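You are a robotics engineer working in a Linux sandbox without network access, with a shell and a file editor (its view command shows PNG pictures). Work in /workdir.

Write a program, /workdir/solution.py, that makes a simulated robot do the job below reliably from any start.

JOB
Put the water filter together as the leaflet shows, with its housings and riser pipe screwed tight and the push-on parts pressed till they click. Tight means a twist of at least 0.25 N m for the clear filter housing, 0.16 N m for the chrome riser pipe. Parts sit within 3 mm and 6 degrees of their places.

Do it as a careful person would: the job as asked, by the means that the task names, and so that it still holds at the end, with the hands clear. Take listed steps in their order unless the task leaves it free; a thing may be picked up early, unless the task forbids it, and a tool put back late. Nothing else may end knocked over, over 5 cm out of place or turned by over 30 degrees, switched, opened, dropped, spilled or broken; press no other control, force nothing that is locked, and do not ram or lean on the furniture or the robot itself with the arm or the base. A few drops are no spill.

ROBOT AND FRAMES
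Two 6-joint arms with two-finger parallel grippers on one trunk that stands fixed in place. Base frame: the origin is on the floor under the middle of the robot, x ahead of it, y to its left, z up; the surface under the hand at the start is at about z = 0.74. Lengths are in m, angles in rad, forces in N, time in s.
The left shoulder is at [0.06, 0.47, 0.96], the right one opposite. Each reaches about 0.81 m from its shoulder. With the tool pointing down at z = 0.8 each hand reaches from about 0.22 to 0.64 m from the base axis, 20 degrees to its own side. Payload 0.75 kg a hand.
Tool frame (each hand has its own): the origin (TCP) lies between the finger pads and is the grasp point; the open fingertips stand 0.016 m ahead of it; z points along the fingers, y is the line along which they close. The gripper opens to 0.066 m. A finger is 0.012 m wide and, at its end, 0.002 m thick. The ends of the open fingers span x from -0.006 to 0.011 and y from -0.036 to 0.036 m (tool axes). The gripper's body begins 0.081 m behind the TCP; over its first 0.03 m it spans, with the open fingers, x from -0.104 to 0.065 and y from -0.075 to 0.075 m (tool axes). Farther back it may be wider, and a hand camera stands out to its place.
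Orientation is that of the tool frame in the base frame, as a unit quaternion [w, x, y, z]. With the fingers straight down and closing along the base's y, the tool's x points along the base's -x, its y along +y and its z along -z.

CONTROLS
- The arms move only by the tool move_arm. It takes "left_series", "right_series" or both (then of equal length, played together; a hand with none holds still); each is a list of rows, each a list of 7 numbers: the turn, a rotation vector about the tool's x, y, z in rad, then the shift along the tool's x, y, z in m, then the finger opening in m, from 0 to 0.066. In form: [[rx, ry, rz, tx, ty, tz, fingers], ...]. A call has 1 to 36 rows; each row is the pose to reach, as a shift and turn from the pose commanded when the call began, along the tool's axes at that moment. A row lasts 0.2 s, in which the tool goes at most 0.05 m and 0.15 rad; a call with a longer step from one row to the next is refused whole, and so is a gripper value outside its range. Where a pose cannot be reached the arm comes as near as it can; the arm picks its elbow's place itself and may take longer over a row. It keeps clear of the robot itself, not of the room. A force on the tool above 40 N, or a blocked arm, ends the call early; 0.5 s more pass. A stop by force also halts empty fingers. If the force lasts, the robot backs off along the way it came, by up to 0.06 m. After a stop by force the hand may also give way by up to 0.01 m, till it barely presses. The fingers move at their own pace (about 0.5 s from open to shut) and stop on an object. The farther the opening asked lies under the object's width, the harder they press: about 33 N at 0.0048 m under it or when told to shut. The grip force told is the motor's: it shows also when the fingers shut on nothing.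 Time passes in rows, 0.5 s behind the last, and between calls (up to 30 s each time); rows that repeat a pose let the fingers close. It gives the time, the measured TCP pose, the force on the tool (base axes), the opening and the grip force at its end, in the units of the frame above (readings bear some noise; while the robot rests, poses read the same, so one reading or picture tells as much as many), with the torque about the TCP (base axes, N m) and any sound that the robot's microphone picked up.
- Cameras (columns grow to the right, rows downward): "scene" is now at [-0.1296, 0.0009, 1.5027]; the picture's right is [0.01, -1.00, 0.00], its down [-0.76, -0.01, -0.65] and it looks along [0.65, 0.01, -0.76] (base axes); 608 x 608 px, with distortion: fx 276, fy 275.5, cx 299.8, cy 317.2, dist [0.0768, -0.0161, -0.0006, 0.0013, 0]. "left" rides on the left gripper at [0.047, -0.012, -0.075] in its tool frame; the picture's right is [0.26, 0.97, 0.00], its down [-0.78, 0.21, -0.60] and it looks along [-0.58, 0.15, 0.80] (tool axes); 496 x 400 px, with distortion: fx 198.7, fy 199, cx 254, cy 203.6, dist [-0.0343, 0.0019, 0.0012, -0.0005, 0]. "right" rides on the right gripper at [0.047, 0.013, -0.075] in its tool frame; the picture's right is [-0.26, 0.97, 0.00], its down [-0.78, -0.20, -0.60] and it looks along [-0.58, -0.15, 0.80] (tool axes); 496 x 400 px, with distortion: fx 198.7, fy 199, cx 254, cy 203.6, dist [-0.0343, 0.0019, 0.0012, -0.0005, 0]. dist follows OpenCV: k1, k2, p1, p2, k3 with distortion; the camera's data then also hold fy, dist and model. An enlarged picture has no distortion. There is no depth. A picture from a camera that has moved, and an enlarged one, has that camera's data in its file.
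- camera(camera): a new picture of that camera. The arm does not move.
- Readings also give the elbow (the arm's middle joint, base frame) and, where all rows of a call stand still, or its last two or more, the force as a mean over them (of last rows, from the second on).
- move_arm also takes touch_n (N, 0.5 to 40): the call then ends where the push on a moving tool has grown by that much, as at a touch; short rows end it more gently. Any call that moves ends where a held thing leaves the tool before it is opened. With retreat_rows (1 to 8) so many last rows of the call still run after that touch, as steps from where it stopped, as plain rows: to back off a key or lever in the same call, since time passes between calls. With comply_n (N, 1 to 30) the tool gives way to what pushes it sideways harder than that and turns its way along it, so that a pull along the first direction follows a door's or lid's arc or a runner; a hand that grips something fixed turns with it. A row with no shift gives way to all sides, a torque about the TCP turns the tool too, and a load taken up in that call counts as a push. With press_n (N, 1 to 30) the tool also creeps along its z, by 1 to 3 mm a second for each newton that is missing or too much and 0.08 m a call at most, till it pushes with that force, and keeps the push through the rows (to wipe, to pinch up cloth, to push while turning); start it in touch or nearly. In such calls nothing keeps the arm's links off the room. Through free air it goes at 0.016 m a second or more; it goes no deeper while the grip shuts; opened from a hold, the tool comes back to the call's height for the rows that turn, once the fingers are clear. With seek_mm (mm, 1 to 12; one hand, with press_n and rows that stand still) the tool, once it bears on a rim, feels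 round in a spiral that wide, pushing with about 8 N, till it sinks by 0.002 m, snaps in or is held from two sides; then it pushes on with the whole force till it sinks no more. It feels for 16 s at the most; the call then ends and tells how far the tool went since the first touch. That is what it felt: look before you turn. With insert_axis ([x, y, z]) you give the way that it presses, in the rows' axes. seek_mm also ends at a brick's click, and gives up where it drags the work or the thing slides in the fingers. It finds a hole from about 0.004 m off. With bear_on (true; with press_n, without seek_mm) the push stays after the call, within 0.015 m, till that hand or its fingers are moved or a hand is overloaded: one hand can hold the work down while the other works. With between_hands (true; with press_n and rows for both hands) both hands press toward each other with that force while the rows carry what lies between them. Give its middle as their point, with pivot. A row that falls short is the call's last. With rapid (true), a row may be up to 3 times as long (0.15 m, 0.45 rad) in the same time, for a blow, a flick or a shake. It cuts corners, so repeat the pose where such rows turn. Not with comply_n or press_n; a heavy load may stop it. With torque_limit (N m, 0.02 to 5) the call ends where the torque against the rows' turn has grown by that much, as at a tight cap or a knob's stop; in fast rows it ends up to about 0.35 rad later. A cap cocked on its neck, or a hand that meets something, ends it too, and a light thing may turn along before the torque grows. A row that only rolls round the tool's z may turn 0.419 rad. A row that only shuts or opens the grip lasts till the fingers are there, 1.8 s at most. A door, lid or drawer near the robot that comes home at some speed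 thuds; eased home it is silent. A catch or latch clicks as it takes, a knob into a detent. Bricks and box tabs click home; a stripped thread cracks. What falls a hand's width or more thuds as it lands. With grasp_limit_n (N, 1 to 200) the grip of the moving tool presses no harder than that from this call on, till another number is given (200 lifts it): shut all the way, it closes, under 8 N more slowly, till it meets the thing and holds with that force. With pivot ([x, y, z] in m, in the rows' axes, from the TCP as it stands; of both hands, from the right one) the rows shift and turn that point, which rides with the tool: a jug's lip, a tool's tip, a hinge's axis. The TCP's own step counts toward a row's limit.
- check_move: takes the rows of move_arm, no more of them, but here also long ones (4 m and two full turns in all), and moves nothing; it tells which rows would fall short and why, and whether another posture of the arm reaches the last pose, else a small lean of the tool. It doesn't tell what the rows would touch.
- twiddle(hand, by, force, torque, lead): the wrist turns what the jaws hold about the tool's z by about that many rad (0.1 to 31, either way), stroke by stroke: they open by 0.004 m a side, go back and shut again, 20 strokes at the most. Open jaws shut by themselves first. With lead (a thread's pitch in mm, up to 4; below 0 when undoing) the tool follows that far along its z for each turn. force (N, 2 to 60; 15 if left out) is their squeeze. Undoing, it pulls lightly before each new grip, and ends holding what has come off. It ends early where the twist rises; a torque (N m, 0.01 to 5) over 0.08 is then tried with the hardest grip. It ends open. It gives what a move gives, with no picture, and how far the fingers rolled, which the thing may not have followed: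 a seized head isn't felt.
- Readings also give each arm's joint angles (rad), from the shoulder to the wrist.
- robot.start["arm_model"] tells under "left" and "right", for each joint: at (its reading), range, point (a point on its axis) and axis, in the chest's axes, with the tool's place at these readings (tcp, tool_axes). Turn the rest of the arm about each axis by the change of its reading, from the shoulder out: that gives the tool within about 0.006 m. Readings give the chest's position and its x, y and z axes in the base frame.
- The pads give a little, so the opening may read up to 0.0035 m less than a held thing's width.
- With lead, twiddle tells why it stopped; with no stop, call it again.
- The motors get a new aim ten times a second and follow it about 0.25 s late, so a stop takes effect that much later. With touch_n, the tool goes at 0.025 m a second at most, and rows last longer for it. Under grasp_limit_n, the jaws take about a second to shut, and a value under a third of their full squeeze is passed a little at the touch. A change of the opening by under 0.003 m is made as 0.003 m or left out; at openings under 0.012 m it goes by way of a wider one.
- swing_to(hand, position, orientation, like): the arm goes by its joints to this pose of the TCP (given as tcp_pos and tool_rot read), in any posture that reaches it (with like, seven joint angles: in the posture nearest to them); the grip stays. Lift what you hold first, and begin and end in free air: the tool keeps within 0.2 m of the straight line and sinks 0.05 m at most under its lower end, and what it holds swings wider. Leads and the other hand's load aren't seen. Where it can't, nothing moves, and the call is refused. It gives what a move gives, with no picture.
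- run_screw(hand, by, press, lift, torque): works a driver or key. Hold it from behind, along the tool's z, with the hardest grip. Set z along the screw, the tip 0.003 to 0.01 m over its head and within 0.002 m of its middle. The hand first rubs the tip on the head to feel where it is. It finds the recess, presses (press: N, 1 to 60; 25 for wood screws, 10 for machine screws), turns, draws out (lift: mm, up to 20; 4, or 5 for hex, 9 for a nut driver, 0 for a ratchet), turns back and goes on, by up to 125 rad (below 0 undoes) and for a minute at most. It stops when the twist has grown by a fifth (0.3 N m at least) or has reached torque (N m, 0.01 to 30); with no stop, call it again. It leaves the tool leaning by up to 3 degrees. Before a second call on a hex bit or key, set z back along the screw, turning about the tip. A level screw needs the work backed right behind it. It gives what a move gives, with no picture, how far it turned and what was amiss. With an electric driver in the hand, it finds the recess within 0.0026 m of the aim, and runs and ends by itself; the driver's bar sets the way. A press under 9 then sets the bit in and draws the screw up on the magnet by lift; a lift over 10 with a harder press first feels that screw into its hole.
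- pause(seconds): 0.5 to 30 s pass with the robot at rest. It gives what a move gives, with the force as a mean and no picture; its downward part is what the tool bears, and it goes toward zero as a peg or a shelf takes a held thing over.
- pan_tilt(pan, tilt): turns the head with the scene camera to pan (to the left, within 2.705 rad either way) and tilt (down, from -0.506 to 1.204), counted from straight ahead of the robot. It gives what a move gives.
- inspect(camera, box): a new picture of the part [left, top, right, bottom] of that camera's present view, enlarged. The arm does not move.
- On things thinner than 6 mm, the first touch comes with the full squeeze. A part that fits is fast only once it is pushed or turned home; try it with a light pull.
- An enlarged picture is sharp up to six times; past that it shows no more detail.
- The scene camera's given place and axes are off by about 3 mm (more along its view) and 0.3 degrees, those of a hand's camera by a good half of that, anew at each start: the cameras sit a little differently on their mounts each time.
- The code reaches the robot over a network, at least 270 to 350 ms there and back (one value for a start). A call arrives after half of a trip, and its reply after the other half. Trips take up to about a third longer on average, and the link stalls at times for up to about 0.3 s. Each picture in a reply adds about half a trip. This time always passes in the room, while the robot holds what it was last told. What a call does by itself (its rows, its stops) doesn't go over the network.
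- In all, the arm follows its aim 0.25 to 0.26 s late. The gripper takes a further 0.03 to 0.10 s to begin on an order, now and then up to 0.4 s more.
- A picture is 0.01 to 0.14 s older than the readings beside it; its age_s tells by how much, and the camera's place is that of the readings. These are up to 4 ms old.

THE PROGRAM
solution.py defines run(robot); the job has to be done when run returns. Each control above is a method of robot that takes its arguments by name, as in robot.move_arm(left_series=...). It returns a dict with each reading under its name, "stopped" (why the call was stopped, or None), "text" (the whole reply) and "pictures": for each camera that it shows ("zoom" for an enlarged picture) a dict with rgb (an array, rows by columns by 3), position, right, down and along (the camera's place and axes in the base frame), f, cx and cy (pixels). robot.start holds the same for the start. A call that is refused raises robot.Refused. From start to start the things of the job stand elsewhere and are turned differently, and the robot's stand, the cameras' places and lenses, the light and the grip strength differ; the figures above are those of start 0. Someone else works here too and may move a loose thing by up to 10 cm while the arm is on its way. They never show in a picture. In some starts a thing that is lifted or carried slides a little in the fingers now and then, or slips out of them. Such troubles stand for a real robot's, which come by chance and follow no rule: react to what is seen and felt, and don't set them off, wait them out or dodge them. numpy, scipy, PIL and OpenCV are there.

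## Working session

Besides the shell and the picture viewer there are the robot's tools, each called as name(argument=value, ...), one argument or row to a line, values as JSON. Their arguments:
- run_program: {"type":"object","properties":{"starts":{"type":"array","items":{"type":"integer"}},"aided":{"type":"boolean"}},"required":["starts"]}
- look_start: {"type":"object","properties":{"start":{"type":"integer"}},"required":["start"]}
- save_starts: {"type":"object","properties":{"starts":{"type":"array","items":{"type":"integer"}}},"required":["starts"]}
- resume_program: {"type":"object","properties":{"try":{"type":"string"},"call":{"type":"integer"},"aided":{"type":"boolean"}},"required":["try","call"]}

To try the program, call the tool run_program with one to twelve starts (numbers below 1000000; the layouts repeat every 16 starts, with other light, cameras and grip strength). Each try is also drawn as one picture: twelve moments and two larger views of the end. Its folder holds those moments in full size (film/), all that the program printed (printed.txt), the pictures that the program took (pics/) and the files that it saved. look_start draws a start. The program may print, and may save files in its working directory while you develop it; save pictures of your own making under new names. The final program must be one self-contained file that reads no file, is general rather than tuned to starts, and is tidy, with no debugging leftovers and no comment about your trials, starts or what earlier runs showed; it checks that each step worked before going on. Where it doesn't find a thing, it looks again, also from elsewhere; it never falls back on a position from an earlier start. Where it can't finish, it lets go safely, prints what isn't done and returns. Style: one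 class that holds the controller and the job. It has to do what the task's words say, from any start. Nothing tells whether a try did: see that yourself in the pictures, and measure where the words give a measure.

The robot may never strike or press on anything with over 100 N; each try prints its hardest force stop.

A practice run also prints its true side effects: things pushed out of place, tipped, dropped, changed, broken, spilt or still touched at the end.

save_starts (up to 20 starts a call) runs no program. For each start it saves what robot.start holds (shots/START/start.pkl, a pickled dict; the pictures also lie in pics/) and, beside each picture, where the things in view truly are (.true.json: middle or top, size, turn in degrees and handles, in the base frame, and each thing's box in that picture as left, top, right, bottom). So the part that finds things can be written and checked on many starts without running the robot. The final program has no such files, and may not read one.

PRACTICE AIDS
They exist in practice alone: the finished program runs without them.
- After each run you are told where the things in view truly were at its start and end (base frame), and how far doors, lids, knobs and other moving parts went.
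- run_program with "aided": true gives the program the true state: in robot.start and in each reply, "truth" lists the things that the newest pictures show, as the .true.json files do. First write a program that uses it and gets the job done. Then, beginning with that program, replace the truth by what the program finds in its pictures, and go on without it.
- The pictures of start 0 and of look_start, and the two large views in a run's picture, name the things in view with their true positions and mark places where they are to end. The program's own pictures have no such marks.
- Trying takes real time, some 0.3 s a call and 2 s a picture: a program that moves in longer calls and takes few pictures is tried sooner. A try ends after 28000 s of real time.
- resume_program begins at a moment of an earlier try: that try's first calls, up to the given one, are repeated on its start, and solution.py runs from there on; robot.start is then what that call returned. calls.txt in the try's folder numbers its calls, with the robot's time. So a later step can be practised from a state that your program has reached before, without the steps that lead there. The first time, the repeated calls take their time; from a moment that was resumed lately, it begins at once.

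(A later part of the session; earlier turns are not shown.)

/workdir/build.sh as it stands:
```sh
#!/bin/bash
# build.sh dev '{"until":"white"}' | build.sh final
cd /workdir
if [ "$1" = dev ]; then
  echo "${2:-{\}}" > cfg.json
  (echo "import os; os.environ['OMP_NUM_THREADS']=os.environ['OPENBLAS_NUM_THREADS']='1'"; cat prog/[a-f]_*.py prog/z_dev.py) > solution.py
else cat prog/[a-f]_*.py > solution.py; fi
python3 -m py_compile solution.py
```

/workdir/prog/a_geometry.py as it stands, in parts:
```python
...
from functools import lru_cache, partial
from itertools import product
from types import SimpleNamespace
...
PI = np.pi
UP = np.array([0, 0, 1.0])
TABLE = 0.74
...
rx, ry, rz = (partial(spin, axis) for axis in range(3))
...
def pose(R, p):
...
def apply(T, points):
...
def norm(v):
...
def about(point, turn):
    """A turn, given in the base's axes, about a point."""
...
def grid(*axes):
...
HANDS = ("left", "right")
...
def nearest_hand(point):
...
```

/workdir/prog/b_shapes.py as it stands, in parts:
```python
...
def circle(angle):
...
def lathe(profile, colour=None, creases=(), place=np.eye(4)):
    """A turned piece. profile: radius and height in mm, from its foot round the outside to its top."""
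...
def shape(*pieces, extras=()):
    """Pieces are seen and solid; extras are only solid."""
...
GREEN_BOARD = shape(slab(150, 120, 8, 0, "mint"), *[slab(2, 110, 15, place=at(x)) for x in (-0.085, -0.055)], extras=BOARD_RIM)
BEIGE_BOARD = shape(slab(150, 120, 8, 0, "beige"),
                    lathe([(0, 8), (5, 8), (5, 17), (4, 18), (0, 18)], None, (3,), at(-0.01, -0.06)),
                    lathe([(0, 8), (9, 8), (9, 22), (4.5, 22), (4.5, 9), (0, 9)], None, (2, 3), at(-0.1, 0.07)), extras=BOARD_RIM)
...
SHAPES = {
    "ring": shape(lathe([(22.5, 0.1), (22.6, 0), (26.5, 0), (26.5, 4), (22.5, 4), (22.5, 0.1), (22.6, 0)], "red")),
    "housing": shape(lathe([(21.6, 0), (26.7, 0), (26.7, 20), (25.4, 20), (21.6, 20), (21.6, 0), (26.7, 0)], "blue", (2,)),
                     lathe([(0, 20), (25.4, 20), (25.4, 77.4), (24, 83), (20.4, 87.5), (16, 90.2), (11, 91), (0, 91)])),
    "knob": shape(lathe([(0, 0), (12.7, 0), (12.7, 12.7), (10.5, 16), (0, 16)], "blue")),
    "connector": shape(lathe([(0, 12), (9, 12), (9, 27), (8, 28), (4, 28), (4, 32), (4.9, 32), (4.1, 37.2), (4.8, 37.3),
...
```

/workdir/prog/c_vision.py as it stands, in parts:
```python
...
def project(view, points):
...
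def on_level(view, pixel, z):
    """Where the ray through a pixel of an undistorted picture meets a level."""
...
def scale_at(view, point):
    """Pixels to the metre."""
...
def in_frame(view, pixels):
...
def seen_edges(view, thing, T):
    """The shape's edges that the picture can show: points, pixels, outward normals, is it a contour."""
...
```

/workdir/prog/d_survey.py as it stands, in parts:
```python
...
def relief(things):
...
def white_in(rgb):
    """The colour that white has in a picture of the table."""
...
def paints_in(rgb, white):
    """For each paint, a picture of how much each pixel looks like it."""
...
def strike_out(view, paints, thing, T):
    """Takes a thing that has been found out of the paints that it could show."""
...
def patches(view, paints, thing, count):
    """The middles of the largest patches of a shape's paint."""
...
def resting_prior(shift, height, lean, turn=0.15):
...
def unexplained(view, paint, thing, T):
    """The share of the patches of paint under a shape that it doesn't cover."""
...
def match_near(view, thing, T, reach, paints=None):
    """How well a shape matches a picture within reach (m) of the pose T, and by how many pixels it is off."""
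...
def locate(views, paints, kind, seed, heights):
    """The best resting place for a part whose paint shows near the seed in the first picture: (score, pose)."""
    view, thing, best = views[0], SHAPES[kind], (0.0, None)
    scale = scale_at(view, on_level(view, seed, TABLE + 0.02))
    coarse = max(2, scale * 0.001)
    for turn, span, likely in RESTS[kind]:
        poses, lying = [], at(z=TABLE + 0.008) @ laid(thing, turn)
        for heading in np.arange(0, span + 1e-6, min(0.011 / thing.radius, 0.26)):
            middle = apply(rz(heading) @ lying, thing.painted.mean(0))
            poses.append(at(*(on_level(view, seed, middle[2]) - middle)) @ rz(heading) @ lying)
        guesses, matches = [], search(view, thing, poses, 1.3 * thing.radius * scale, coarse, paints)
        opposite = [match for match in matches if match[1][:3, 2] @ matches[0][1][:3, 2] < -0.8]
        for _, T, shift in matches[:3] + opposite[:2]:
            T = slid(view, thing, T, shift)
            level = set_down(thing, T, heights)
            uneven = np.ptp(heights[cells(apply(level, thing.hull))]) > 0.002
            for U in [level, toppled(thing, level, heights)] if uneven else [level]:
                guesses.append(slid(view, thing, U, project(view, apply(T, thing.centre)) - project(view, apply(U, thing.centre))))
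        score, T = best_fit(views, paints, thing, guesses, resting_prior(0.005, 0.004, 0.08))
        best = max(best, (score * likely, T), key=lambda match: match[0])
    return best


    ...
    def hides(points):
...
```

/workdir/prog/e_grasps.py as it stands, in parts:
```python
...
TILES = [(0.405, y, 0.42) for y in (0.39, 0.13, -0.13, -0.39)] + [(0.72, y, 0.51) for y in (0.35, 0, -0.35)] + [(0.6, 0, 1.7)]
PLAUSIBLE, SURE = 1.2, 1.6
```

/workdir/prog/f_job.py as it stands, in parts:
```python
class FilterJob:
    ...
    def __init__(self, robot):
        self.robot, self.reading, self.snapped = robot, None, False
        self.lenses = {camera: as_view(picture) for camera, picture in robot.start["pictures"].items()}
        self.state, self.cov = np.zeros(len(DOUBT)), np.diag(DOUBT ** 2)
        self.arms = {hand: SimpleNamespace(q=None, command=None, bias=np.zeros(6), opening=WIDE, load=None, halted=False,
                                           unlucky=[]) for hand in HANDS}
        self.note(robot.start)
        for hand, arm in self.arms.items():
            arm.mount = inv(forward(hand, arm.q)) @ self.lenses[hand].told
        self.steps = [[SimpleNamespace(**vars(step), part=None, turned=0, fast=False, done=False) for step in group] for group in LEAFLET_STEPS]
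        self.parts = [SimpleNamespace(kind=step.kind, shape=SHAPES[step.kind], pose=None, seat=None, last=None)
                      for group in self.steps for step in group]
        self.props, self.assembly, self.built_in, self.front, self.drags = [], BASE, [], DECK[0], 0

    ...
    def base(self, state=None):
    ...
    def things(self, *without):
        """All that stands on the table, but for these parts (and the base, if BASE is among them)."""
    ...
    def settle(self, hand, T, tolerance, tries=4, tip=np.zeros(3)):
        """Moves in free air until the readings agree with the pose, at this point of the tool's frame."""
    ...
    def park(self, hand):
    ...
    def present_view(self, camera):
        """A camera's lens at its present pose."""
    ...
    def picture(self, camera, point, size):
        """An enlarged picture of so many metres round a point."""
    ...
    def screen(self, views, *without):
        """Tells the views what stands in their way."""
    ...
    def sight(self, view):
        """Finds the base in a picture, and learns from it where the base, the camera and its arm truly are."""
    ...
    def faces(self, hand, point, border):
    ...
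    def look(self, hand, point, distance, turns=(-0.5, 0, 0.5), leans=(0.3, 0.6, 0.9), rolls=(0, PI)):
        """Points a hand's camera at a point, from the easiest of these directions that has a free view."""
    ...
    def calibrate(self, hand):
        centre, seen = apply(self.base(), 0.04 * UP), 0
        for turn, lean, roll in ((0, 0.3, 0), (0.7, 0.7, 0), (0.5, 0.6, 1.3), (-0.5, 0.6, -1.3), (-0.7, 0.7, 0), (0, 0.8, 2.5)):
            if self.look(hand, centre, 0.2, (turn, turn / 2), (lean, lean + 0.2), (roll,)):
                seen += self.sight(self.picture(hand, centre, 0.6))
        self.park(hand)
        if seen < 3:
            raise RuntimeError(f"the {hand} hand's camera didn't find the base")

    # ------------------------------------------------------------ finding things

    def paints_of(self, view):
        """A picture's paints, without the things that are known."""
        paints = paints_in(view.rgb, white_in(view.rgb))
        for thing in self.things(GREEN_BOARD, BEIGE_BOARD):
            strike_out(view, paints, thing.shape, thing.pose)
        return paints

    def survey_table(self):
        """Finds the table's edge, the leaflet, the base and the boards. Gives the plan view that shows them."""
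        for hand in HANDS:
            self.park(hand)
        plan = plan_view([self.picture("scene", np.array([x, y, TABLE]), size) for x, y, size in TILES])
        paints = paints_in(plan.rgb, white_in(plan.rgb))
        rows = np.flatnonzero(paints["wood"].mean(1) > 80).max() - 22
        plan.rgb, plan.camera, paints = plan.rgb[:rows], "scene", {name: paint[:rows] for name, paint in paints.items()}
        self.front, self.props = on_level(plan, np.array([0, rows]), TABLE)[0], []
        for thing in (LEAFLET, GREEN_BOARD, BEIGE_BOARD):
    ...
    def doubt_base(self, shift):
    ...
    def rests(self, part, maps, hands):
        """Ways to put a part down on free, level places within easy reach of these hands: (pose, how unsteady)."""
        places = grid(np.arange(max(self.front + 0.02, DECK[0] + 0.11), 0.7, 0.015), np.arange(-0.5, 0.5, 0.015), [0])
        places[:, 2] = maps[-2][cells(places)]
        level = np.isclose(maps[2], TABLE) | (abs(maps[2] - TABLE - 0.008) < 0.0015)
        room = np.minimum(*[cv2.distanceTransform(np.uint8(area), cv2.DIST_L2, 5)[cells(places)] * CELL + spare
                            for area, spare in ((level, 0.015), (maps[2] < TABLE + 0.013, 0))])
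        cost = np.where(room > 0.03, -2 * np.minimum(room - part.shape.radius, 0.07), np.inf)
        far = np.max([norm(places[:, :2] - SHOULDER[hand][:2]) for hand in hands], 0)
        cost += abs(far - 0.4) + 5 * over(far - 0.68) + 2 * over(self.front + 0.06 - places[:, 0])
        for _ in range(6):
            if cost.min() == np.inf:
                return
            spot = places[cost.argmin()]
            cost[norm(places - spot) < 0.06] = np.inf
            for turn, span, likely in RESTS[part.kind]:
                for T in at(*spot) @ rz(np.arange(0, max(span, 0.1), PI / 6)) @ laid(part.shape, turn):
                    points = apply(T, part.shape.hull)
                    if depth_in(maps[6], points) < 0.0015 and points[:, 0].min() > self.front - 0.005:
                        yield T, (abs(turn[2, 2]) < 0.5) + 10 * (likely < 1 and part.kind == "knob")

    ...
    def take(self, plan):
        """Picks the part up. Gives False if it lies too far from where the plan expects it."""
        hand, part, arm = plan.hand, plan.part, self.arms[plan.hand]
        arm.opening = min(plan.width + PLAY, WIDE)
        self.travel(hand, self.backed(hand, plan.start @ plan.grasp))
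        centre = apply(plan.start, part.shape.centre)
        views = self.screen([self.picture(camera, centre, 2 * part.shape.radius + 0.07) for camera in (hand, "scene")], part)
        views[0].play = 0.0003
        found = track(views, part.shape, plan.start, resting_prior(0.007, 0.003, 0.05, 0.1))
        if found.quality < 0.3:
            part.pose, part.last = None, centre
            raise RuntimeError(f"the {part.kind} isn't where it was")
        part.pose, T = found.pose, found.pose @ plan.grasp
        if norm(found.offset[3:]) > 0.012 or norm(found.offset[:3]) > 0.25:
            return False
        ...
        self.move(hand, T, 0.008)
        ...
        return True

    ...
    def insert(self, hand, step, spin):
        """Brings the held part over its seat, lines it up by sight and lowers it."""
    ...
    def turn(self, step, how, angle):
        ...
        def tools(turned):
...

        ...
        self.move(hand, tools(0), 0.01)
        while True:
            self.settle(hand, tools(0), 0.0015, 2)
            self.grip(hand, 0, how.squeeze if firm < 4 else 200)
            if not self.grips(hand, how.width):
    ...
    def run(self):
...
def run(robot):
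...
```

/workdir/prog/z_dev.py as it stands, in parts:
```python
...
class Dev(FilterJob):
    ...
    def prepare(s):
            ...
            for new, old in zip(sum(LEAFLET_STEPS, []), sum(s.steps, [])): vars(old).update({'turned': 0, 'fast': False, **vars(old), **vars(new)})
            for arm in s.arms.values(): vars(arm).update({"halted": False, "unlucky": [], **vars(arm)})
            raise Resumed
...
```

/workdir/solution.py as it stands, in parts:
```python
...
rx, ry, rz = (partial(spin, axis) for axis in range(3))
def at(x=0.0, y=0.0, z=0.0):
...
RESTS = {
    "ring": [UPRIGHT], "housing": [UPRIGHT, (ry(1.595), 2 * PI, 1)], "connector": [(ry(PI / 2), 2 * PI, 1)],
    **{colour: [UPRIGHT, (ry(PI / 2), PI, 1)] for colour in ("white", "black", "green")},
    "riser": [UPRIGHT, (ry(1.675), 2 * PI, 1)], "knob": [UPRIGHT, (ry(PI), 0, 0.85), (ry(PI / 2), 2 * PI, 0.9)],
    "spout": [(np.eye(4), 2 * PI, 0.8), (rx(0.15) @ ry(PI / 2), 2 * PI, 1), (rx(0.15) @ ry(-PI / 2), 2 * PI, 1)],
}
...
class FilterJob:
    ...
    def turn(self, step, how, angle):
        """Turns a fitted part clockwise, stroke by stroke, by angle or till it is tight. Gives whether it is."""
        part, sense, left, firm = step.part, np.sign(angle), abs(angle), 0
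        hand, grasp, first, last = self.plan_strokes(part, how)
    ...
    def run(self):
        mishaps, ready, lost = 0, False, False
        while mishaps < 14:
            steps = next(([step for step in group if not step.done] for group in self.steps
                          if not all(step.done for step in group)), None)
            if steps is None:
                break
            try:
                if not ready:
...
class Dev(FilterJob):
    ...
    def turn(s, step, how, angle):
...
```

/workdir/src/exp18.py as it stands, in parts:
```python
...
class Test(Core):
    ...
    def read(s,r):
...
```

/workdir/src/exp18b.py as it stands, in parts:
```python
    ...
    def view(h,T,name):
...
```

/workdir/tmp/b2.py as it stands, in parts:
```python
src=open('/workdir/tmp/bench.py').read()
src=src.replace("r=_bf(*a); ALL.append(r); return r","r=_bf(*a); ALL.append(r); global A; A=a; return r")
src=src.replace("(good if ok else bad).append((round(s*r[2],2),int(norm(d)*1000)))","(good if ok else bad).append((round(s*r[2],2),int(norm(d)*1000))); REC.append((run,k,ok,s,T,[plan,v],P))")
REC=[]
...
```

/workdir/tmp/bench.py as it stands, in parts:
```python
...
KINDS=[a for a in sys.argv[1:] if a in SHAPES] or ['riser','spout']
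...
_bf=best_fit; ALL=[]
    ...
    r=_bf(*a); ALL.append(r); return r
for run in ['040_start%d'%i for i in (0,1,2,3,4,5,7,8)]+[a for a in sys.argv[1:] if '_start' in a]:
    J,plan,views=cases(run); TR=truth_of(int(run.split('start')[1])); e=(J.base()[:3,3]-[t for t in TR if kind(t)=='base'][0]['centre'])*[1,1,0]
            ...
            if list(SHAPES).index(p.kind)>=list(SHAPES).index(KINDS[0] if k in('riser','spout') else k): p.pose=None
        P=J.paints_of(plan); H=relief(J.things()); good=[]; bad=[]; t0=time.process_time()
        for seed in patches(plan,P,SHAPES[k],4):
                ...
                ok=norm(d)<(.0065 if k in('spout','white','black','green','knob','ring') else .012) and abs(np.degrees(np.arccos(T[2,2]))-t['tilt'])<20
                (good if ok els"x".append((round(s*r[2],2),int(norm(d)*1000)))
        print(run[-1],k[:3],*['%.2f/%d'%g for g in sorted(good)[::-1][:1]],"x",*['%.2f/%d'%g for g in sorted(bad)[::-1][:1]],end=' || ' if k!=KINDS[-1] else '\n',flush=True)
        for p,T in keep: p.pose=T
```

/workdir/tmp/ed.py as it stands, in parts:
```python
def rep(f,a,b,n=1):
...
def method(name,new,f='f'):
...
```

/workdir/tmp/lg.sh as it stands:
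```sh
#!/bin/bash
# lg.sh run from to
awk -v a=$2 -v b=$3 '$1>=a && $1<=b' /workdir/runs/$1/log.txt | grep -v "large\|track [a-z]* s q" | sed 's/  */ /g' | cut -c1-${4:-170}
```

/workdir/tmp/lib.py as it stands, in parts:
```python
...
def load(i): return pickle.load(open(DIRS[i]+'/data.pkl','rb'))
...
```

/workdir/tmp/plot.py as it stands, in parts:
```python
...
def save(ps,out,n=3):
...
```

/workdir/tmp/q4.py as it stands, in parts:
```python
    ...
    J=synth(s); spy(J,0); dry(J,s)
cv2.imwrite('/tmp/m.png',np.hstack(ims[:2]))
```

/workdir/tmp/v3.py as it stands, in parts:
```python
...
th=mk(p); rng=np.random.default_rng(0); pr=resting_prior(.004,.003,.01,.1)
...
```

```bash
cd /workdir; sed -i 's/els"x".append/else bad).append/' tmp/bench.py; python -m py_compile tmp/bench.py && { (python tmp/bench.py housing knob connector green black white > /tmp/d1.txt 2>&1 &); time python tmp/bench.py; sleep 100; cat /tmp/d1.txt; }
```

```text
0 ris 2.11/1 x 0.63/124 || 0 spo 1.55/1 x 0.91/123
1 ris 1.46/3 x 0.75/101 || 1 spo 1.41/2 x 0.74/3
2 ris 1.41/3 x 0.86/224 || 2 spo 1.07/2 x 1.12/6
3 ris 1.88/1 x 0.66/211 || 3 spo 1.45/1 x 0.77/193
4 ris 1.67/3 x 0.57/176 || 4 spo 1.68/2 x 1.05/163
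5 ris 1.68/2 x 0.65/204 || 5 spo 1.63/3 x 0.70/8
7 ris 1.57/1 x || 7 spo 1.38/3 x 0.67/8
8 ris 1.65/3 x 0.62/139 || 8 spo 1.14/3 x 0.81/155
0 hou 2.15/1 x 0.28/653 || 0 kno 2.91/0 x 2.48/2 || 0 con 2.27/0 x || 0 gre 2.23/0 x 0.81/39 || 0 bla 2.08/0 x 0.91/35 || 0 whi 2.02/0 x 0.82/33
1 hou 2.18/0 x 0.74/39 || 1 kno 3.16/1 x 2.62/1 || 1 con 2.52/1 x || 1 gre 2.11/2 x 0.68/35 || 1 bla 2.42/0 x 1.00/39 || 1 whi 2.07/0 x 0.50/74
2 hou 2.05/1 x 0.74/27 || 2 kno 3.06/0 x 2.56/2 || 2 con 2.79/0 x || 2 gre 2.23/1 x 0.97/37 || 2 bla 2.36/1 x 0.94/35 || 2 whi 2.11/1 x 0.99/34
3 hou 2.44/1 x 0.83/28 || 3 kno 2.93/1 x 2.47/2 || 3 con 0.86/1 x || 3 gre 2.43/2 x 0.99/37 || 3 bla 2.58/3 x 2.05/7 || 3 whi 2.08/0 x 0.68/45
4 hou 2.14/2 x 0.74/41 || 4 kno 2.97/0 x 2.55/3 || 4 con 2.52/1 x || 4 gre 2.19/0 x 0.76/38 || 4 bla 2.30/1 x 0.74/53 || 4 whi 2.34/1 x 1.05/44
5 hou 1.99/1 x 0.68/37 || 5 kno 2.98/1 x 2.50/3 || 5 con 2.57/2 x || 5 gre 2.22/1 x 0.86/25 || 5 bla 2.31/1 x 0.95/35 || 5 whi 2.18/0 x 0.73/55
7 hou 2.07/2 x 0.69/33 || 7 kno 2.82/2 x 2.39/4 || 7 con 2.66/2 x || 7 gre 2.56/0 x 0.93/42 || 7 bla 2.45/1 x 1.07/40 || 7 whi 1.92/1 x 0.80/50
8 hou 2.13/1 x 0.70/38 || 8 kno 2.83/1 x 2.44/2 || 8 con 2.57/1 x || 8 gre 2.28/2 x || 8 bla 2.37/2 x 1.11/35 || 8 whi 2.13/1 x 0.82/39
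real	1m10.672s
user	1m9.135s
sys	0m0.274s
```

```bash
cd /workdir; cat > tmp/b3.py <<'EOF'
import sys
CASES=[a.split(':') for a in sys.argv[1:]]; sys.argv[1:]=[]
src=open('/workdir/tmp/bench.py').read()
src=src.replace("(good if ok else bad).append((round(s*r[2],2),int(norm(d)*1000)))","REC.append((ok,s*r[2],T,[plan,v],P))").replace("print(run[-1]","(lambda *a,**k:0)(run[-1]")
head,body=src.split("for run in ['040",1); body="for run in [RUN]:"+body.split("\n",1)[1]
exec(head); rows=[]
for RUN,k in CASES:
    REC=[]; KINDS=[k]; exec(body); ims=[]
    for ok in (True,False):
        L=[r for r in REC if r[0]==ok]
        if not L: ims+=[np.zeros((300,600,3),np.uint8)]; continue
        _,s,T,V,P=max(L,key=lambda r:r[1]); th=SHAPES[k]
        print(RUN,k,ok,'%.2f'%s,'tilt %d'%np.degrees(np.arccos(T[2,2])),'plan %.2f'%match_near(V[0],th,T,.001,P)[0],'unex %.2f'%unexplained(V[0],P[th.colour],th,T),'e2 %.2f'%match_near(V[1],th,T,.001)[0])
        for v in V:
            sc=scale_at(v,T[:3,3]); c=project(v,apply(T,th.centre)); z=300/(.11*sc); M=np.array([[z,0,150-z*c[0]],[0,z,150-z*c[1]]]); im=cv2.warpAffine(v.rgb,M,(300,300),flags=cv2.INTER_CUBIC)
            for p in seen_edges(v,th,T)[1][:,1::2].reshape(-1,2): cv2.circle(im,tuple(np.int32(np.round(M@np.r_[p,1])).tolist()),0,(255,0,255),-1)
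            ims.append(im)
    rows.append(np.hstack(ims))
Image.fromarray(np.vstack(rows)).save('/tmp/m.png')
EOF
python tmp/b3.py 040_start3:connector 040_start2:spout 040_start8:spout
```

```text
Traceback (most recent call last):
  File "/workdir/tmp/b3.py", line 8, in <module>
    REC=[]; KINDS=[k]; exec(body); ims=[]
                       ~~~~^^^^^^
  File "<string>", line 2
    for k in KINDS:
IndentationError: unexpected indent
```

View /tmp/m.png

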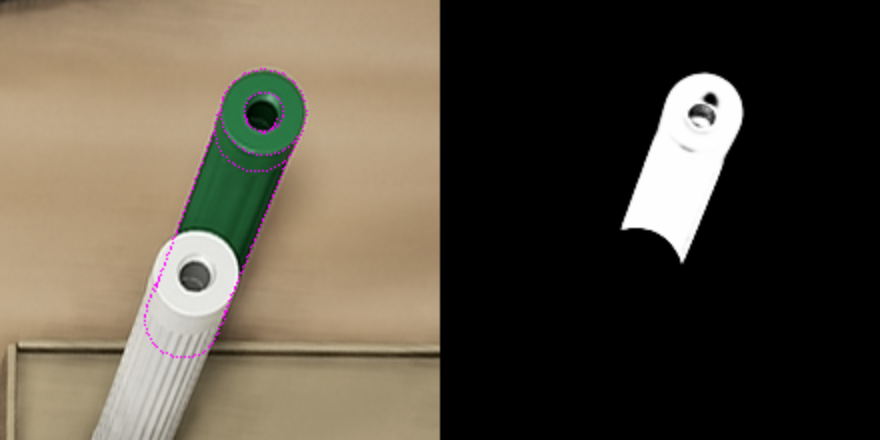

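```bash
cd /workdir; python - <<'EOF'
s=open('tmp/b3.py').read()
s=s.replace('''body="for run in [RUN]:"+body''','''body="for run in [RUN]:\\n"+body''')
open('tmp/b3.py','w').write(s)
EOF
python tmp/b3.py 040_start3:connector 040_start2:spout 040_start8:spout
```

```text
040_start3 connector True 0.86 tilt 90 plan 1.06 unex 0.00 e2 0.03
040_start2 spout True 1.07 tilt 91 plan 0.79 unex 0.04 e2 0.31
040_start2 spout False 1.12 tilt 88 plan 0.72 unex 0.15 e2 0.37
040_start8 spout True 1.14 tilt 89 plan 0.68 unex 0.01 e2 0.37
040_start8 spout False 0.62 tilt 4 plan 0.55 unex 0.07 e2 0.32
```

View /tmp/m.png

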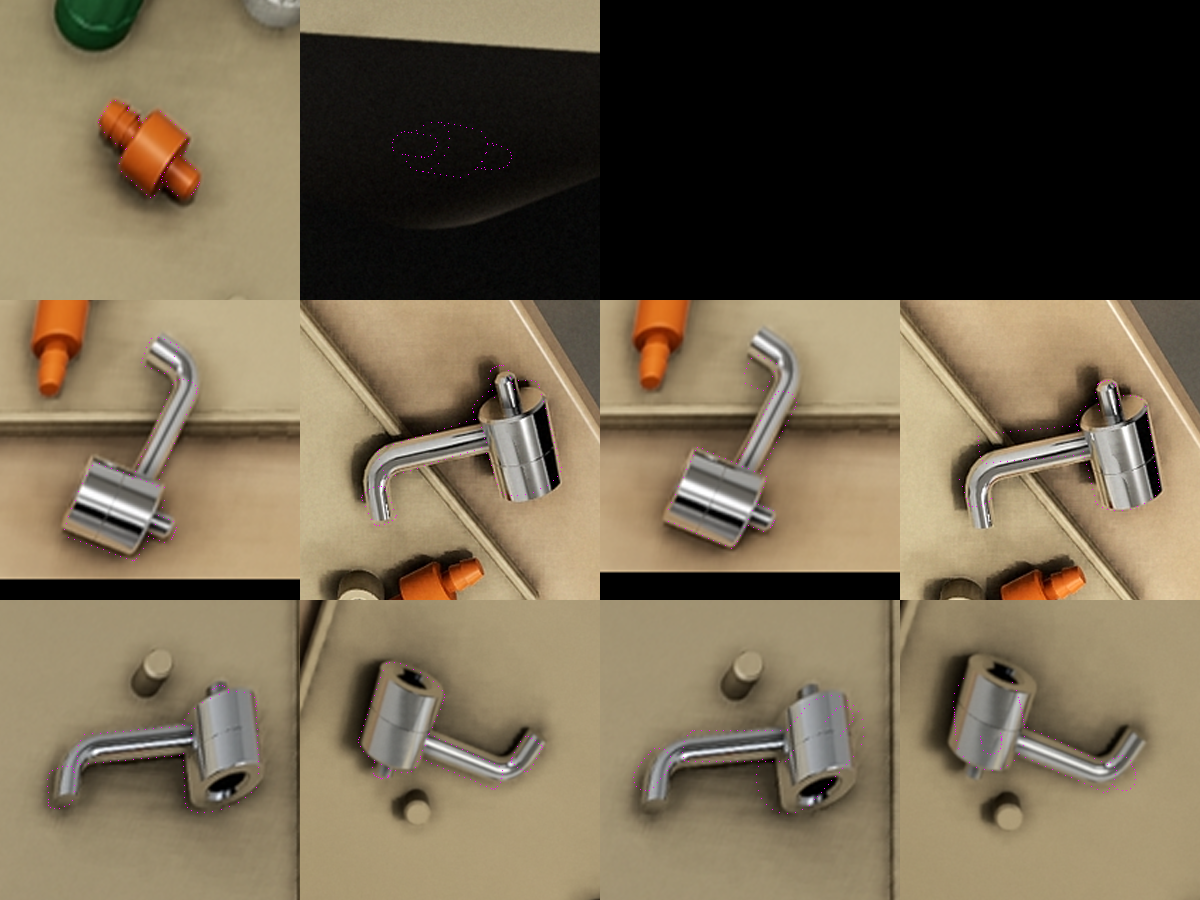

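```bash
cd /workdir; grep "locate conn" runs/040_start3/log.txt | head -3; cat > /tmp/e.py <<'EOF'
exec(open('/workdir/tmp/ed.py').read())
method('find','''
    def examine(self, part, view, paints, seed, closely):
        """Looks with a second camera at a place where a part's paint shows, and fits the part to both pictures."""
        point = on_level(view, seed, TABLE + 0.03)
        camera = nearest_hand(point) if view.camera == "scene" else "scene"
        if camera in HANDS and closely:
            self.look(camera, point, 0.22, turns=(-0.9, 0.9))
        elif camera in HANDS and (not self.faces(camera, point, 0.08) or self.screen([self.present_view(camera)])[0].hides(point[None])):
            self.look(camera, point, 0.33)
        second = self.screen([self.picture(camera, point, 2 * part.shape.radius + 0.1)])
        score, T = locate([view] + second, paints, part.kind, seed, relief(self.things()))
        refuted = sum(T is not None and norm(apply(T, part.shape.centre) - place) < 0.012 for place in part.missed)
        return SimpleNamespace(score=score, rank=score - 0.3 * refuted, pose=T, seed=seed)

    def find(self, part, view, paints):
        """Looks for a part at the patches of its paint in the view, and where it was last seen."""
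        finds = []
        for seed in patches(view, paints, part.shape, 4) + ([] if part.last is None else [project(view, part.last)]):
            x, y, _ = on_level(view, seed, TABLE + 0.02)
            if in_frame(view, seed) and self.front - 0.03 < x < 0.9 and abs(y) < 0.66 and all(find.rank < SURE for find in finds):
                finds.append(self.examine(part, view, paints, seed, False))
        if finds and all(find.rank < SURE for find in finds):
            finds.append(self.examine(part, view, paints, max(finds, key=lambda find: find.rank).seed, True))
        finds = [find for find in finds if find.score > PLAUSIBLE]
        if finds:
            part.pose = max(finds, key=lambda find: find.rank).pose
            strike_out(view, paints, part.shape, part.pose)
''')
rep('f','PLAUSIBLE, SURE = 1.2, 1.6','x') if 0 else rep('e','PLAUSIBLE, SURE = 1.2, 1.6','PLAUSIBLE, SURE = 1.3, 1.8')
rep('f','pose=None, seat=None, last=None)','pose=None, seat=None, last=None, missed=[])')
rep('f','''            part.pose, part.last = None, centre
            raise RuntimeError(f"the {part.kind} isn't where it was")''','''            part.pose, part.last, part.missed = None, centre, part.missed + [centre]
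            raise RuntimeError(f"the {part.kind} isn't where it was")''')
rep('d','''        best = max(best, (score * likely, T), key=lambda match: match[0])''','''        best = max(best, ((score + 0.35 * (thing.colour == "chrome")) * likely, T), key=lambda match: match[0])''')
rep('f','''        paints = paints_in(view.rgb, white_in(view.rgb))
        for thing in self.things(GREEN''','''        white = self.arms[view.camera].white * np.median(view.rgb) if view.camera in HANDS else white_in(view.rgb)
        paints = paints_in(view.rgb, white)
        for thing in self.things(GREEN''')
rep('f','''        centre, seen = apply(self.base(), 0.04 * UP), 0
''','''        """Learns the errors of an arm and of its camera, and how white looks to it, from pictures of the base."""
        centre, whites = apply(self.base(), 0.04 * UP), []
''')
rep('f','''                seen += self.sight(self.picture(hand, centre, 0.6))
        self.park(hand)
        if seen < 3:
            raise RuntimeError(f"the {hand} hand's camera didn't find the base")
''','''                view = self.picture(hand, centre, 0.6)
                if self.sight(view):
                    whites.append(white_in(view.rgb) / np.median(view.rgb))
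        self.park(hand)
        if len(whites) < 3:
            raise RuntimeError(f"the {hand} hand's camera didn't find the base")
        self.arms[hand].white = np.median(whites, 0)
''')
rep('f','unlucky=[]) for','unlucky=[], white=None) for')
rep('z','''{"halted": False, "unlucky": [], **vars(arm)})''','''{"halted": False, "unlucky": [], "white": np.array([1.5, 1.5, 1.5]), **vars(arm)})
            for part in s.parts: vars(part).update({"missed": [], **vars(part)})''')
EOF
python /tmp/e.py; python - <<'EOF'
exec(open('/workdir/tmp/lib.py').read())
for i in (0,2,5,9,12):
    D=load(i); W=[]; o=[]
    for n,p,t,s in D['views'][9:]:
        w=white_in(p['rgb'])/np.median(p['rgb']); o.append('%s %s'%(n[:4],np.round(w*100).astype(int)))
    print(i,*o)
ims=[]
for i in (0,2,9):
    D=load(i); V=D['views'][9:]; white=np.median([white_in(v[1]['rgb'])/np.median(v[1]['rgb']) for v in V if v[0]=='base'],0); rgb=V[-1][1]['rgb']; P=paints_in(rgb,white*np.median(rgb))
    ims.append(np.vstack([rgb,np.dstack([np.maximum(P['orange'],P['white']),np.maximum(P['chrome'],P['white']),np.maximum(P['blue'],P['white'])])]))
m=np.hstack(ims); Image.fromarray(cv2.resize(m,(1200,int(1200*m.shape[0]/m.shape[1])),interpolation=cv2.INTER_AREA)).save('/tmp/m.png')
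EOF
```

```text
  58  104.0   locate connector sr 1.63 d=[ 0.7 -0.8 -1.1] tilt 89/90
0 clea [152 148 143] base [135 136 136] base [145 147 147] base [148 151 151] base [143 144 143] base [165 167 165] base [126 128 127] base [134 135 135] whit [151 152 150] blac [156 156 154] gree [148 149 147] chro [152 152 150] chro [147 148 146] blue [142 144 143] oran [146 147 146]
2 clea [145 142 139] base [136 140 140] base [132 135 137] base [132 136 137] base [136 139 138] base [146 148 148] base [103 107 108] base [123 126 127] blac [133 137 137] blue [136 139 140] oran [136 140 141]
5 clea [132 135 136] clea [144 147 146] clea [156 158 158] base [124 127 129] base [124 126 127] base [137 139 141] base [114 117 120] base [137 138 139] base [114 116 119] base [112 115 117] gree [134 136 138] chro [134 135 138] oran [130 132 133]
9 clea [126 123 120] base [134 131 128] base [160 157 154] base [139 137 135] base [139 136 133] base [145 141 138] base [143 139 136] base [134 132 129] chro [138 136 134] chro [140 138 135]
12 base [153 153 153] base [144 144 146] base [133 133 134] base [120 120 121] base [146 145 144] base [132 132 133] base [134 135 137] whit [131 131 133] gree [135 135 137] chro [151 150 150] chro [131 130 132] oran [127 127 128]
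```

View /tmp/m.png

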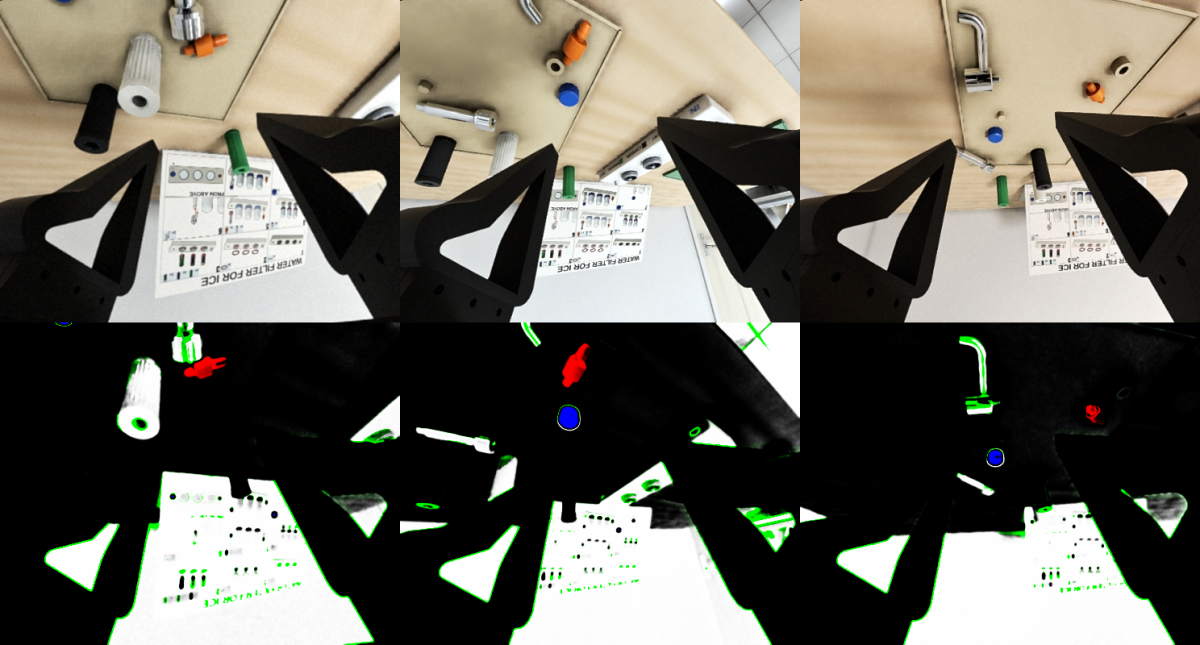

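```bash
cd /workdir; cat > /tmp/e.py <<'EOF'
exec(open('/workdir/tmp/ed.py').read())
method('on_level','''
def on_level(view, pixels, z):
    """Where the rays through pixels of an undistorted picture meet a level below the camera."""
    rays = np.insert((pixels - view.middle) / view.focal, 2, 1, axis=-1) @ view.pose[:3, :3].T
    return view.pose[:3, 3] + rays * (z - view.pose[2, 3]) / np.minimum(rays[..., 2:], -0.01)
''','c')
method('paints_of','''
    def paints_of(self, view):
        """A picture's paints on the free part of the table."""
        if view.camera == "scene":
            paints = paints_in(view.rgb, white_in(view.rgb))
        else:
            rows, columns = view.rgb.shape[:2]
            points = on_level(view, grid(np.linspace(0, rows, 60), np.linspace(0, columns, 60))[:, ::-1], TABLE + 0.03)
            free = (points[:, 0] > self.front - 0.02) & (abs(points[:, :2]) < [0.92, 0.66]).all(1) & ~view.hides(points)
            free = cv2.resize(cv2.erode(np.uint8(free.reshape(60, 60)), np.ones((3, 3))), (columns, rows))
            paints = paints_in(view.rgb, self.arms[view.camera].white * np.median(view.rgb))
            paints = {name: paint * free for name, paint in paints.items()}
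        for thing in self.things(GREEN_BOARD, BEIGE_BOARD):
            strike_out(view, paints, thing.shape, thing.pose)
        return paints
''')
rep('f','''            x, y, _ = on_level(view, seed, TABLE + 0.02)
            if in_frame(view, seed) and self.front - 0.03 < x < 0.9 and abs(y) < 0.66 and all(find.rank < SURE for find in finds):''','''            if in_frame(view, seed) and all(find.rank < SURE for find in finds):''')
EOF
python /tmp/e.py; grep -n "def on_level" -A6 prog/c_vision.py; grep -E "turned|strokes|MISHAP|STOP|ADVANCE" runs/040_start4/log.txt | cut -c1-330 | sed -n 1,60p
```

```text
28:def on_level(view, pixels, z):
29-    """Where the rays through pixels of an undistorted picture meet a level below the camera."""
30-    rays = np.insert((pixels - view.middle) / view.focal, 2, 1, axis=-1) @ view.pose[:3, :3].T
31-    return view.pose[:3, 3] + rays * (z - view.pose[2, 3]) / np.minimum(rays[..., 2:], -0.01)
32-
33-
34-def scale_at(view, point):
  72  121.3  === ADVANCE ring cpu 20 ([0.535, -0.057, 0.764], -168.0)
  79  139.3   STOP move_arm stopped in row 1 (right hand): the force on the tool passed its limit at 40 N (the readings are from after the stop); the commanded pose is now the measured one | stops so far: 1, the hardest at 40 N stopped in row 1 (right hand): the force on the tool passed its limit at 40 N (the readings are from a
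  80  140.4   MISHAP stopped in row 1 (right hand): the force on the tool passed its limit at 40 N (the readings are from after the stop); the commanded pose is now the measured one
  94  156.2  === ADVANCE ring cpu 25 ([0.535, -0.057, 0.764], -168.0)
 120  204.0  === ADVANCE ring cpu 26 ([0.513, -0.006, 0.764], -149.0)
 148  244.5  === ADVANCE ring cpu 28 ([0.513, -0.007, 0.764], -149.0)
 178  288.3  === ADVANCE ring cpu 31 ([0.513, -0.007, 0.764], -149.0)
 206  325.3  === ADVANCE white cpu 33 ([0.513, -0.007, 0.764], -149.0)
 235  373.9  === ADVANCE black cpu 35 ([0.513, -0.007, 0.764], -149.0)
 266  422.4  === ADVANCE green cpu 38 ([0.513, -0.007, 0.764], -149.0)
 291  461.7  === ADVANCE housing cpu 40 ([0.513, -0.007, 0.764], -149.0)
 330  521.3    strokes left lean0.8d az0.0 z64 0.5
 409  658.4    turned housing dz 3.3 twist |-0.05| |-0.17| |-0.05| |0.02| |-0.14| |-0.16| |-0.07| |0.02| |-0.05| |-0.07| |0.06| |-0.10| |0.09| |0.04| |0.03|
 409  658.4    MISHAP the housing isn't between the fingers
 423  672.1  === ADVANCE housing cpu 48 ([0.51, 0.002, 0.764], -145.0)
 423  672.1    strokes left lean0.6d az0.0 z63 1.0
 486  814.8    turned housing dz 5.2 twist |-0.12| |0.06| |0.03| |-0.11| |0.06| |0.01| |-0.09| |-0.08| |-0.03| |0.03| |-0.06|
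 486  814.8    strokes left lean0.6u az0.0 z60 0.5
 519  864.4    turned housing dz 0.5 twist |-0.02| -0.04 -0.11 -0.09 |-0.02| -0.26 -0.14 0.32 |-0.04| 0.54 |-0.03| 0.59
 521  864.4  === ADVANCE housing cpu 50 ([0.509, 0.002, 0.764], -145.0)
 560  925.1    strokes right lean0.6d az0.0 z63 1.4
 634 1104.9    turned housing dz 8.5 twist |-0.03| |-0.05| |-0.05| |-0.05| |0.06| |0.02| |-0.11| |-0.05| |0.09| |-0.07| |-0.05| |-0.12| |-0.04|
 634 1104.9    strokes right lean0.6d az0.0 z63 1.4
 669 1154.8    turned housing dz 0.5 twist |-0.06| -0.25 -0.21 -0.16 -0.12 -0.17 -0.22 -0.21 -0.2 |0.05| 0.04 0.36 |-0.01| 0.4 |-0.03| 0.34
 671 1154.8  === ADVANCE housing cpu 57 ([0.509, 0.002, 0.764], -145.0)
 704 1200.0    strokes right lean0.2d az0.0 z63 1.8
 765 1352.0    turned housing dz 8.5 twist |-0.05| |-0.04| |-0.08| |-0.09| |-0.05| |-0.03| |-0.09| |-0.01| |-0.08| |0.00|
 765 1352.0    strokes right lean0.2d az0.0 z63 1.8
 802 1405.9    turned housing dz 0.5 twist |0.01| -0.09 -0.08 -0.07 -0.02 -0.1 -0.07 -0.04 0.01 0.01 -0.09 |-0.08| 0.03 0.33 |-0.05| 0.79 |-0.07| 0.74
 804 1405.9  === ADVANCE connector cpu 65 ([0.509, 0.002, 0.764], -145.0)
 821 1436.7  === ADVANCE connector cpu 66 ([0.509, 0.002, 0.764], -145.0)
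 825 1448.1  === ADVANCE connector cpu 66 ([0.509, 0.002, 0.764], -145.0)
 856 1494.9  === ADVANCE riser cpu 69 ([0.509, 0.002, 0.764], -145.0)
 863 1512.0   STOP move_arm stopped in row 5 (right hand): the held thing left the tool; the commanded pose is now the measured one | stops so far: 1, the hardest at 40 N stopped in row 5 (right hand): the held thing left the tool; the commanded pose is now the measured one
 864 1513.0   MISHAP stopped in row 5 (right hand): the held thing left the tool; the commanded pose is now the measured one
 881 1538.0  === ADVANCE riser cpu 73 ([0.509, 0.002, 0.764], -145.0)
 888 1550.1   STOP move_arm stopped in row 5 (right hand): the held thing left the tool; the commanded pose is now the measured one | stops so far: 1, the hardest at 40 N stopped in row 5 (right hand): the held thing left the tool; the commanded pose is now the measured one
 889 1551.2   MISHAP stopped in row 5 (right hand): the held thing left the tool; the commanded pose is now the measured one
 907 1571.3  === ADVANCE riser cpu 78 ([0.509, 0.002, 0.764], -145.0)
 956 1653.7    strokes right lean0.4d az0.0 z66 1.8
1032 1854.8    turned riser dz 5.7 twist |-0.05| |0.04| |-0.06| |0.03| |-0.11| |0.02| |-0.01| |0.10| |0.04| |0.01| |-0.04| |0.03| |-0.00| |0.05|
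1032 1854.8    strokes right lean0.8d az0.0 z18 1.0
1074 1912.6    turned riser dz 0.3 twist |-0.01| -0.07 0.01 0.06 0.02 -0.02 -0.02 |0.04| 0.08 0.27 |0.12| 0.22 |-0.14| 0.09 0.31 |-0.12| 0.23 |0.05| 0.27
1076 1912.6  === ADVANCE spout cpu 85 ([0.508, 0.001, 0.764], -145.0)
1110 1968.9  === ADVANCE knob cpu 89 ([0.508, 0.001, 0.764], -145.0)
```

```bash
cd /workdir; tmp/lg.sh 040_start4 856 925 170 | grep -v "large\|sight"; sed -n '/^86[0-4] /p;/^88[5-9] /p' runs/040_start4/calls.txt | cut -c1-200; grep -B7 -A3 "left the tool" runs/040_start3/log.txt | cut -c1-170 | head -12
```

```text
 856 1494.9 track connector slr q0.53 n80 off [ 2 -4 0] [-0. -0.2 -1. ] d=[ 0.4 -0.2 -1. ] tilt 0/0 [-136. -0. 54.] t0 y-49
 856 1494.9 === ADVANCE riser cpu 69 ([0.509, 0.002, 0.764], -145.0)
 856 1494.9 PLAN riser 0.138 right 2.4 lean1.4d az0.0 z54 spin 4.45 0.1s
 856 1494.9 take 
 859 1504.2 track riser rs q0.31 n101 off [-15 8 60] [-3.9 1.3 1.8] d=[-0.6 -0. -0.8] tilt 100/93 
 862 1509.7 grip 0.0149 29.0
 863 1512.0 STOP move_arm stopped in row 5 (right hand): the held thing left the tool; the commanded pose is now the measured one | stops so far: 1, the hardest at 40 N s
 864 1513.0 MISHAP stopped in row 5 (right hand): the held thing left the tool; the commanded pose is now the measured one
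 864 1513.0 recover
 878 1526.7 survey 
 879 1526.7 locate riser sr 1.57 d=[ 0.5 0.1 -2.4] tilt 95/93
 881 1538.0 locate riser sr 1.64 d=[-0.3 0.4 -1.5] tilt 94/93
 881 1538.0 === ADVANCE riser cpu 73 ([0.509, 0.002, 0.764], -145.0)
 881 1538.0 PLAN riser 0.138 right 2.1 lean1.0d az-0.3 z43 spin 2.62 0.1s
 881 1538.0 take 
 884 1542.3 track riser rs q0.44 n103 off [22 -7 16] [-1.2 0.1 1.2] d=[-1.6 0.5 -0.3] tilt 92/93 
 887 1547.8 grip 0.0147 29.4
 888 1550.1 STOP move_arm stopped in row 5 (right hand): the held thing left the tool; the commanded pose is now the measured one | stops so far: 1, the hardest at 40 N s
 889 1551.2 MISHAP stopped in row 5 (right hand): the held thing left the tool; the commanded pose is now the measured one
 889 1551.2 recover
 902 1559.8 survey 
 903 1559.8 locate riser sr 1.47 d=[ 0.4 -1.1 -2.7] tilt 96/93
 905 1571.3 locate riser sr 1.54 d=[ 0.6 1.3 -2.4] tilt 96/93
 906 1571.3 locate riser sr 1.46 d=[ 0.4 0.7 -2.3] tilt 97/93
 907 1571.3 locate riser sr 1.54 d=[ 0.6 -0.1 -2.7] tilt 98/93
 907 1571.3 === ADVANCE riser cpu 78 ([0.509, 0.002, 0.764], -145.0)
 907 1571.3 PLAN riser 0.138 right 2.5 lean1.0u az-0.3 z38 spin 2.36 0.1s
 907 1571.3 take 
 910 1580.5 track riser rs q0.45 n96 off [ 38 -11 26] [-2. -0.3 1.6] d=[-1.3 1. -0.8] tilt 94/93 
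 913 1586.0 grip 0.0149 28.7
 914 1587.9 insert right riser 2.3561944901923453
 920 1607.8 track riser sr q0.50 n30 off [-21 -49 0] [-2.2 0.6 1.1] d=[-3.1 0.8 2.1] tilt 3/1 [138. -0. 101.] t1 y-29
 924 1611.9 track riser sr q0.47 n30 off [ 0 -2 0] [-0.1 0. -0.1] d=[-2.8 1. 1.6] tilt 0/2 [137. 2. 91.] t2 y-29
860 1506.8 s move_arm
861 1508.4 s move_arm
862 1509.7 s move_arm
863 1512.0 s move_arm
864 1513.0 s swing_to
885 1545.0 s move_arm
886 1546.6 s move_arm
887 1547.8 s move_arm
888 1550.1 s move_arm
889 1551.2 s swing_to
 175  276.1   seat_of ring 0.03
 178  276.1    track ring slr q0.57 n100 off [-4 14  0] [ 0.3 -0.3  0.5] d=[-0.2 -0.2  0.5] tilt 0/0 [78. -1. 32.] t0 y-95
 178  276.1  === ADVANCE white cpu 28 ([0.524, -0.018, 0.764], 52.0)
 178  276.1  PLAN green 0.078 right 0.8 lean1.0d az-0.8 z69 spin 0.26  0.3s
 178  276.1  take 
 181  284.4   track green rs q0.52 n57 off [ 1 -1  0] [ 0.4 -0.8 -0.3] d=[ 0.5 -2.1 -1.9] tilt 0/0 
 184  290.1   grip 0.0277 33.2
 185  292.7   STOP move_arm stopped in row 5 (right hand): the held thing left the tool; the commanded pose is now the measured one | stopped in row 5 (right hand): the h
 186  293.8   MISHAP stopped in row 5 (right hand): the held thing left the tool; the commanded pose is now the measured one
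 186  293.8  recover
 199  307.5   large LEAF 1.25 (array([773.4,  11.2]), 12)
 199  307.5   large GB 1.78 (array([547.5, 270.9]), -12)
```

```bash
cd /workdir; cat > /tmp/e.py <<'EOF'
exec(open('/workdir/tmp/ed.py').read())
rep('b','''"knob": shape(lathe([(0, 0), (12.7, 0), (12.7, 12.7), (10.5, 16), (0, 16)], "blue")),''','''"knob": shape(lathe([(0, 10), (3.7, 10), (3.7, 0), (12.7, 0), (12.7, 12.7), (10.5, 16), (0, 16)], "blue", (2,))),''')
rep('f','''        while True:
            self.settle(hand, tools(0), 0.0015, 2)
''','''        for stroke in count(1):
            if stroke % 4 == 0:
                self.sight(self.picture("scene", self.base()[:3, 3], 0.36))
                self.doubt_base(0.002)
            self.settle(hand, tools(0), 0.0015, 2)
''')
rep('a','from itertools import product','from itertools import count, product')
EOF
python /tmp/e.py; grep -n "count" prog/[a-f]*.py | grep -v "count=\|\.count" | wc -l
cat > tmp/b4.py <<'EOF'
import sys; sys.argv[1:]=['connector']
src=open('/workdir/tmp/bench.py').read()
src=src.replace("                (good if ok else bad)","                if ok: bad.append((_bf([plan,v],P,SHAPES[k],[T@about(.02*UP,rx(PI))],resting_prior(0.005, 0.004, 0.08))[0],0))\n                (good if ok else bad)")
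exec(src)
EOF
python tmp/b4.py | tr '\n' ' '; python tmp/bench.py knob | tr '\n' ' '; grep -il "upside\|thud" runs/*/log.txt runs/*/printed.txt 2>/dev/null | head
```

```text
23
0 con 2.27/0 x 1.72/0 1 con 2.52/1 x 1.81/0 2 con 2.79/0 x 2.13/0 3 con 0.86/1 x 0.59/0 4 con 2.52/1 x 1.77/0 5 con 2.57/2 x 1.87/0 7 con 2.66/2 x 1.96/0 8 con 2.57/1 x 1.87/0 0 kno 2.90/0 x 2.20/2 1 kno 3.15/1 x 2.20/5 2 kno 3.05/0 x 2.04/3 3 kno 2.90/1 x 2.23/0 4 kno 2.94/0 x 1.91/2 5 kno 2.94/1 x 2.06/1 7 kno 2.81/2 x 1.85/6 8 kno 2.82/1 x 1.84/3 runs/023_start6/log.txt
```

```bash
cd /workdir; cat > /tmp/e.py <<'EOF'
exec(open('/workdir/tmp/ed.py').read())
rep('a','from itertools import count, product','from itertools import product')
rep('f','''        for stroke in count(1):
            if stroke % 4 == 0:''','''        while True:
            made += 1
            if made % 4 == 0:''')
rep('f','part, sense, left, firm = step.part, np.sign(angle), abs(angle), 0','part, sense, left, made, firm = step.part, np.sign(angle), abs(angle), 0, 0')
rep('d','(ry(PI), 0, 0.85)','(ry(PI), 0, 1)')
rep('f','''yield T, (abs(turn[2, 2]) < 0.5) + 10 * (likely < 1 and part.kind == "knob")''','''yield T, round(1 - turn[2, 2]) * (4 if part.kind == "knob" else 1)''')
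rep('f','''            for turn, span, likely in RESTS[part.kind]:
                for T in at(*spot)''','''            for turn, span, _ in RESTS[part.kind]:
                for T in at(*spot)''')
rep('f','''        mishaps, ready, lost = 0, False, False
        while mishaps < 14:
            steps = next(([step for step in group if not step.done] for group in self.steps
                          if not all(step.done for step in group)), None)
            if steps is None:
                break
''','''        mishaps, ready, lost = 0, False, False
        for _ in range(MOST_MOVES):
            steps = next(([step for step in group if not step.done] for group in self.steps
                          if not all(step.done for step in group)), None)
            if steps is None or mishaps == MOST_MISHAPS:
                break
''')
rep('e','PLAUSIBLE, SURE = 1.3, 1.8\n','PLAUSIBLE, SURE = 1.3, 1.8\nMOST_MOVES, MOST_MISHAPS = 70, 16\n')
EOF
python /tmp/e.py; ./build.sh dev '{"mis":6}'; python -m pyflakes solution.py 2>/dev/null | head
```

```text
(no output)
```

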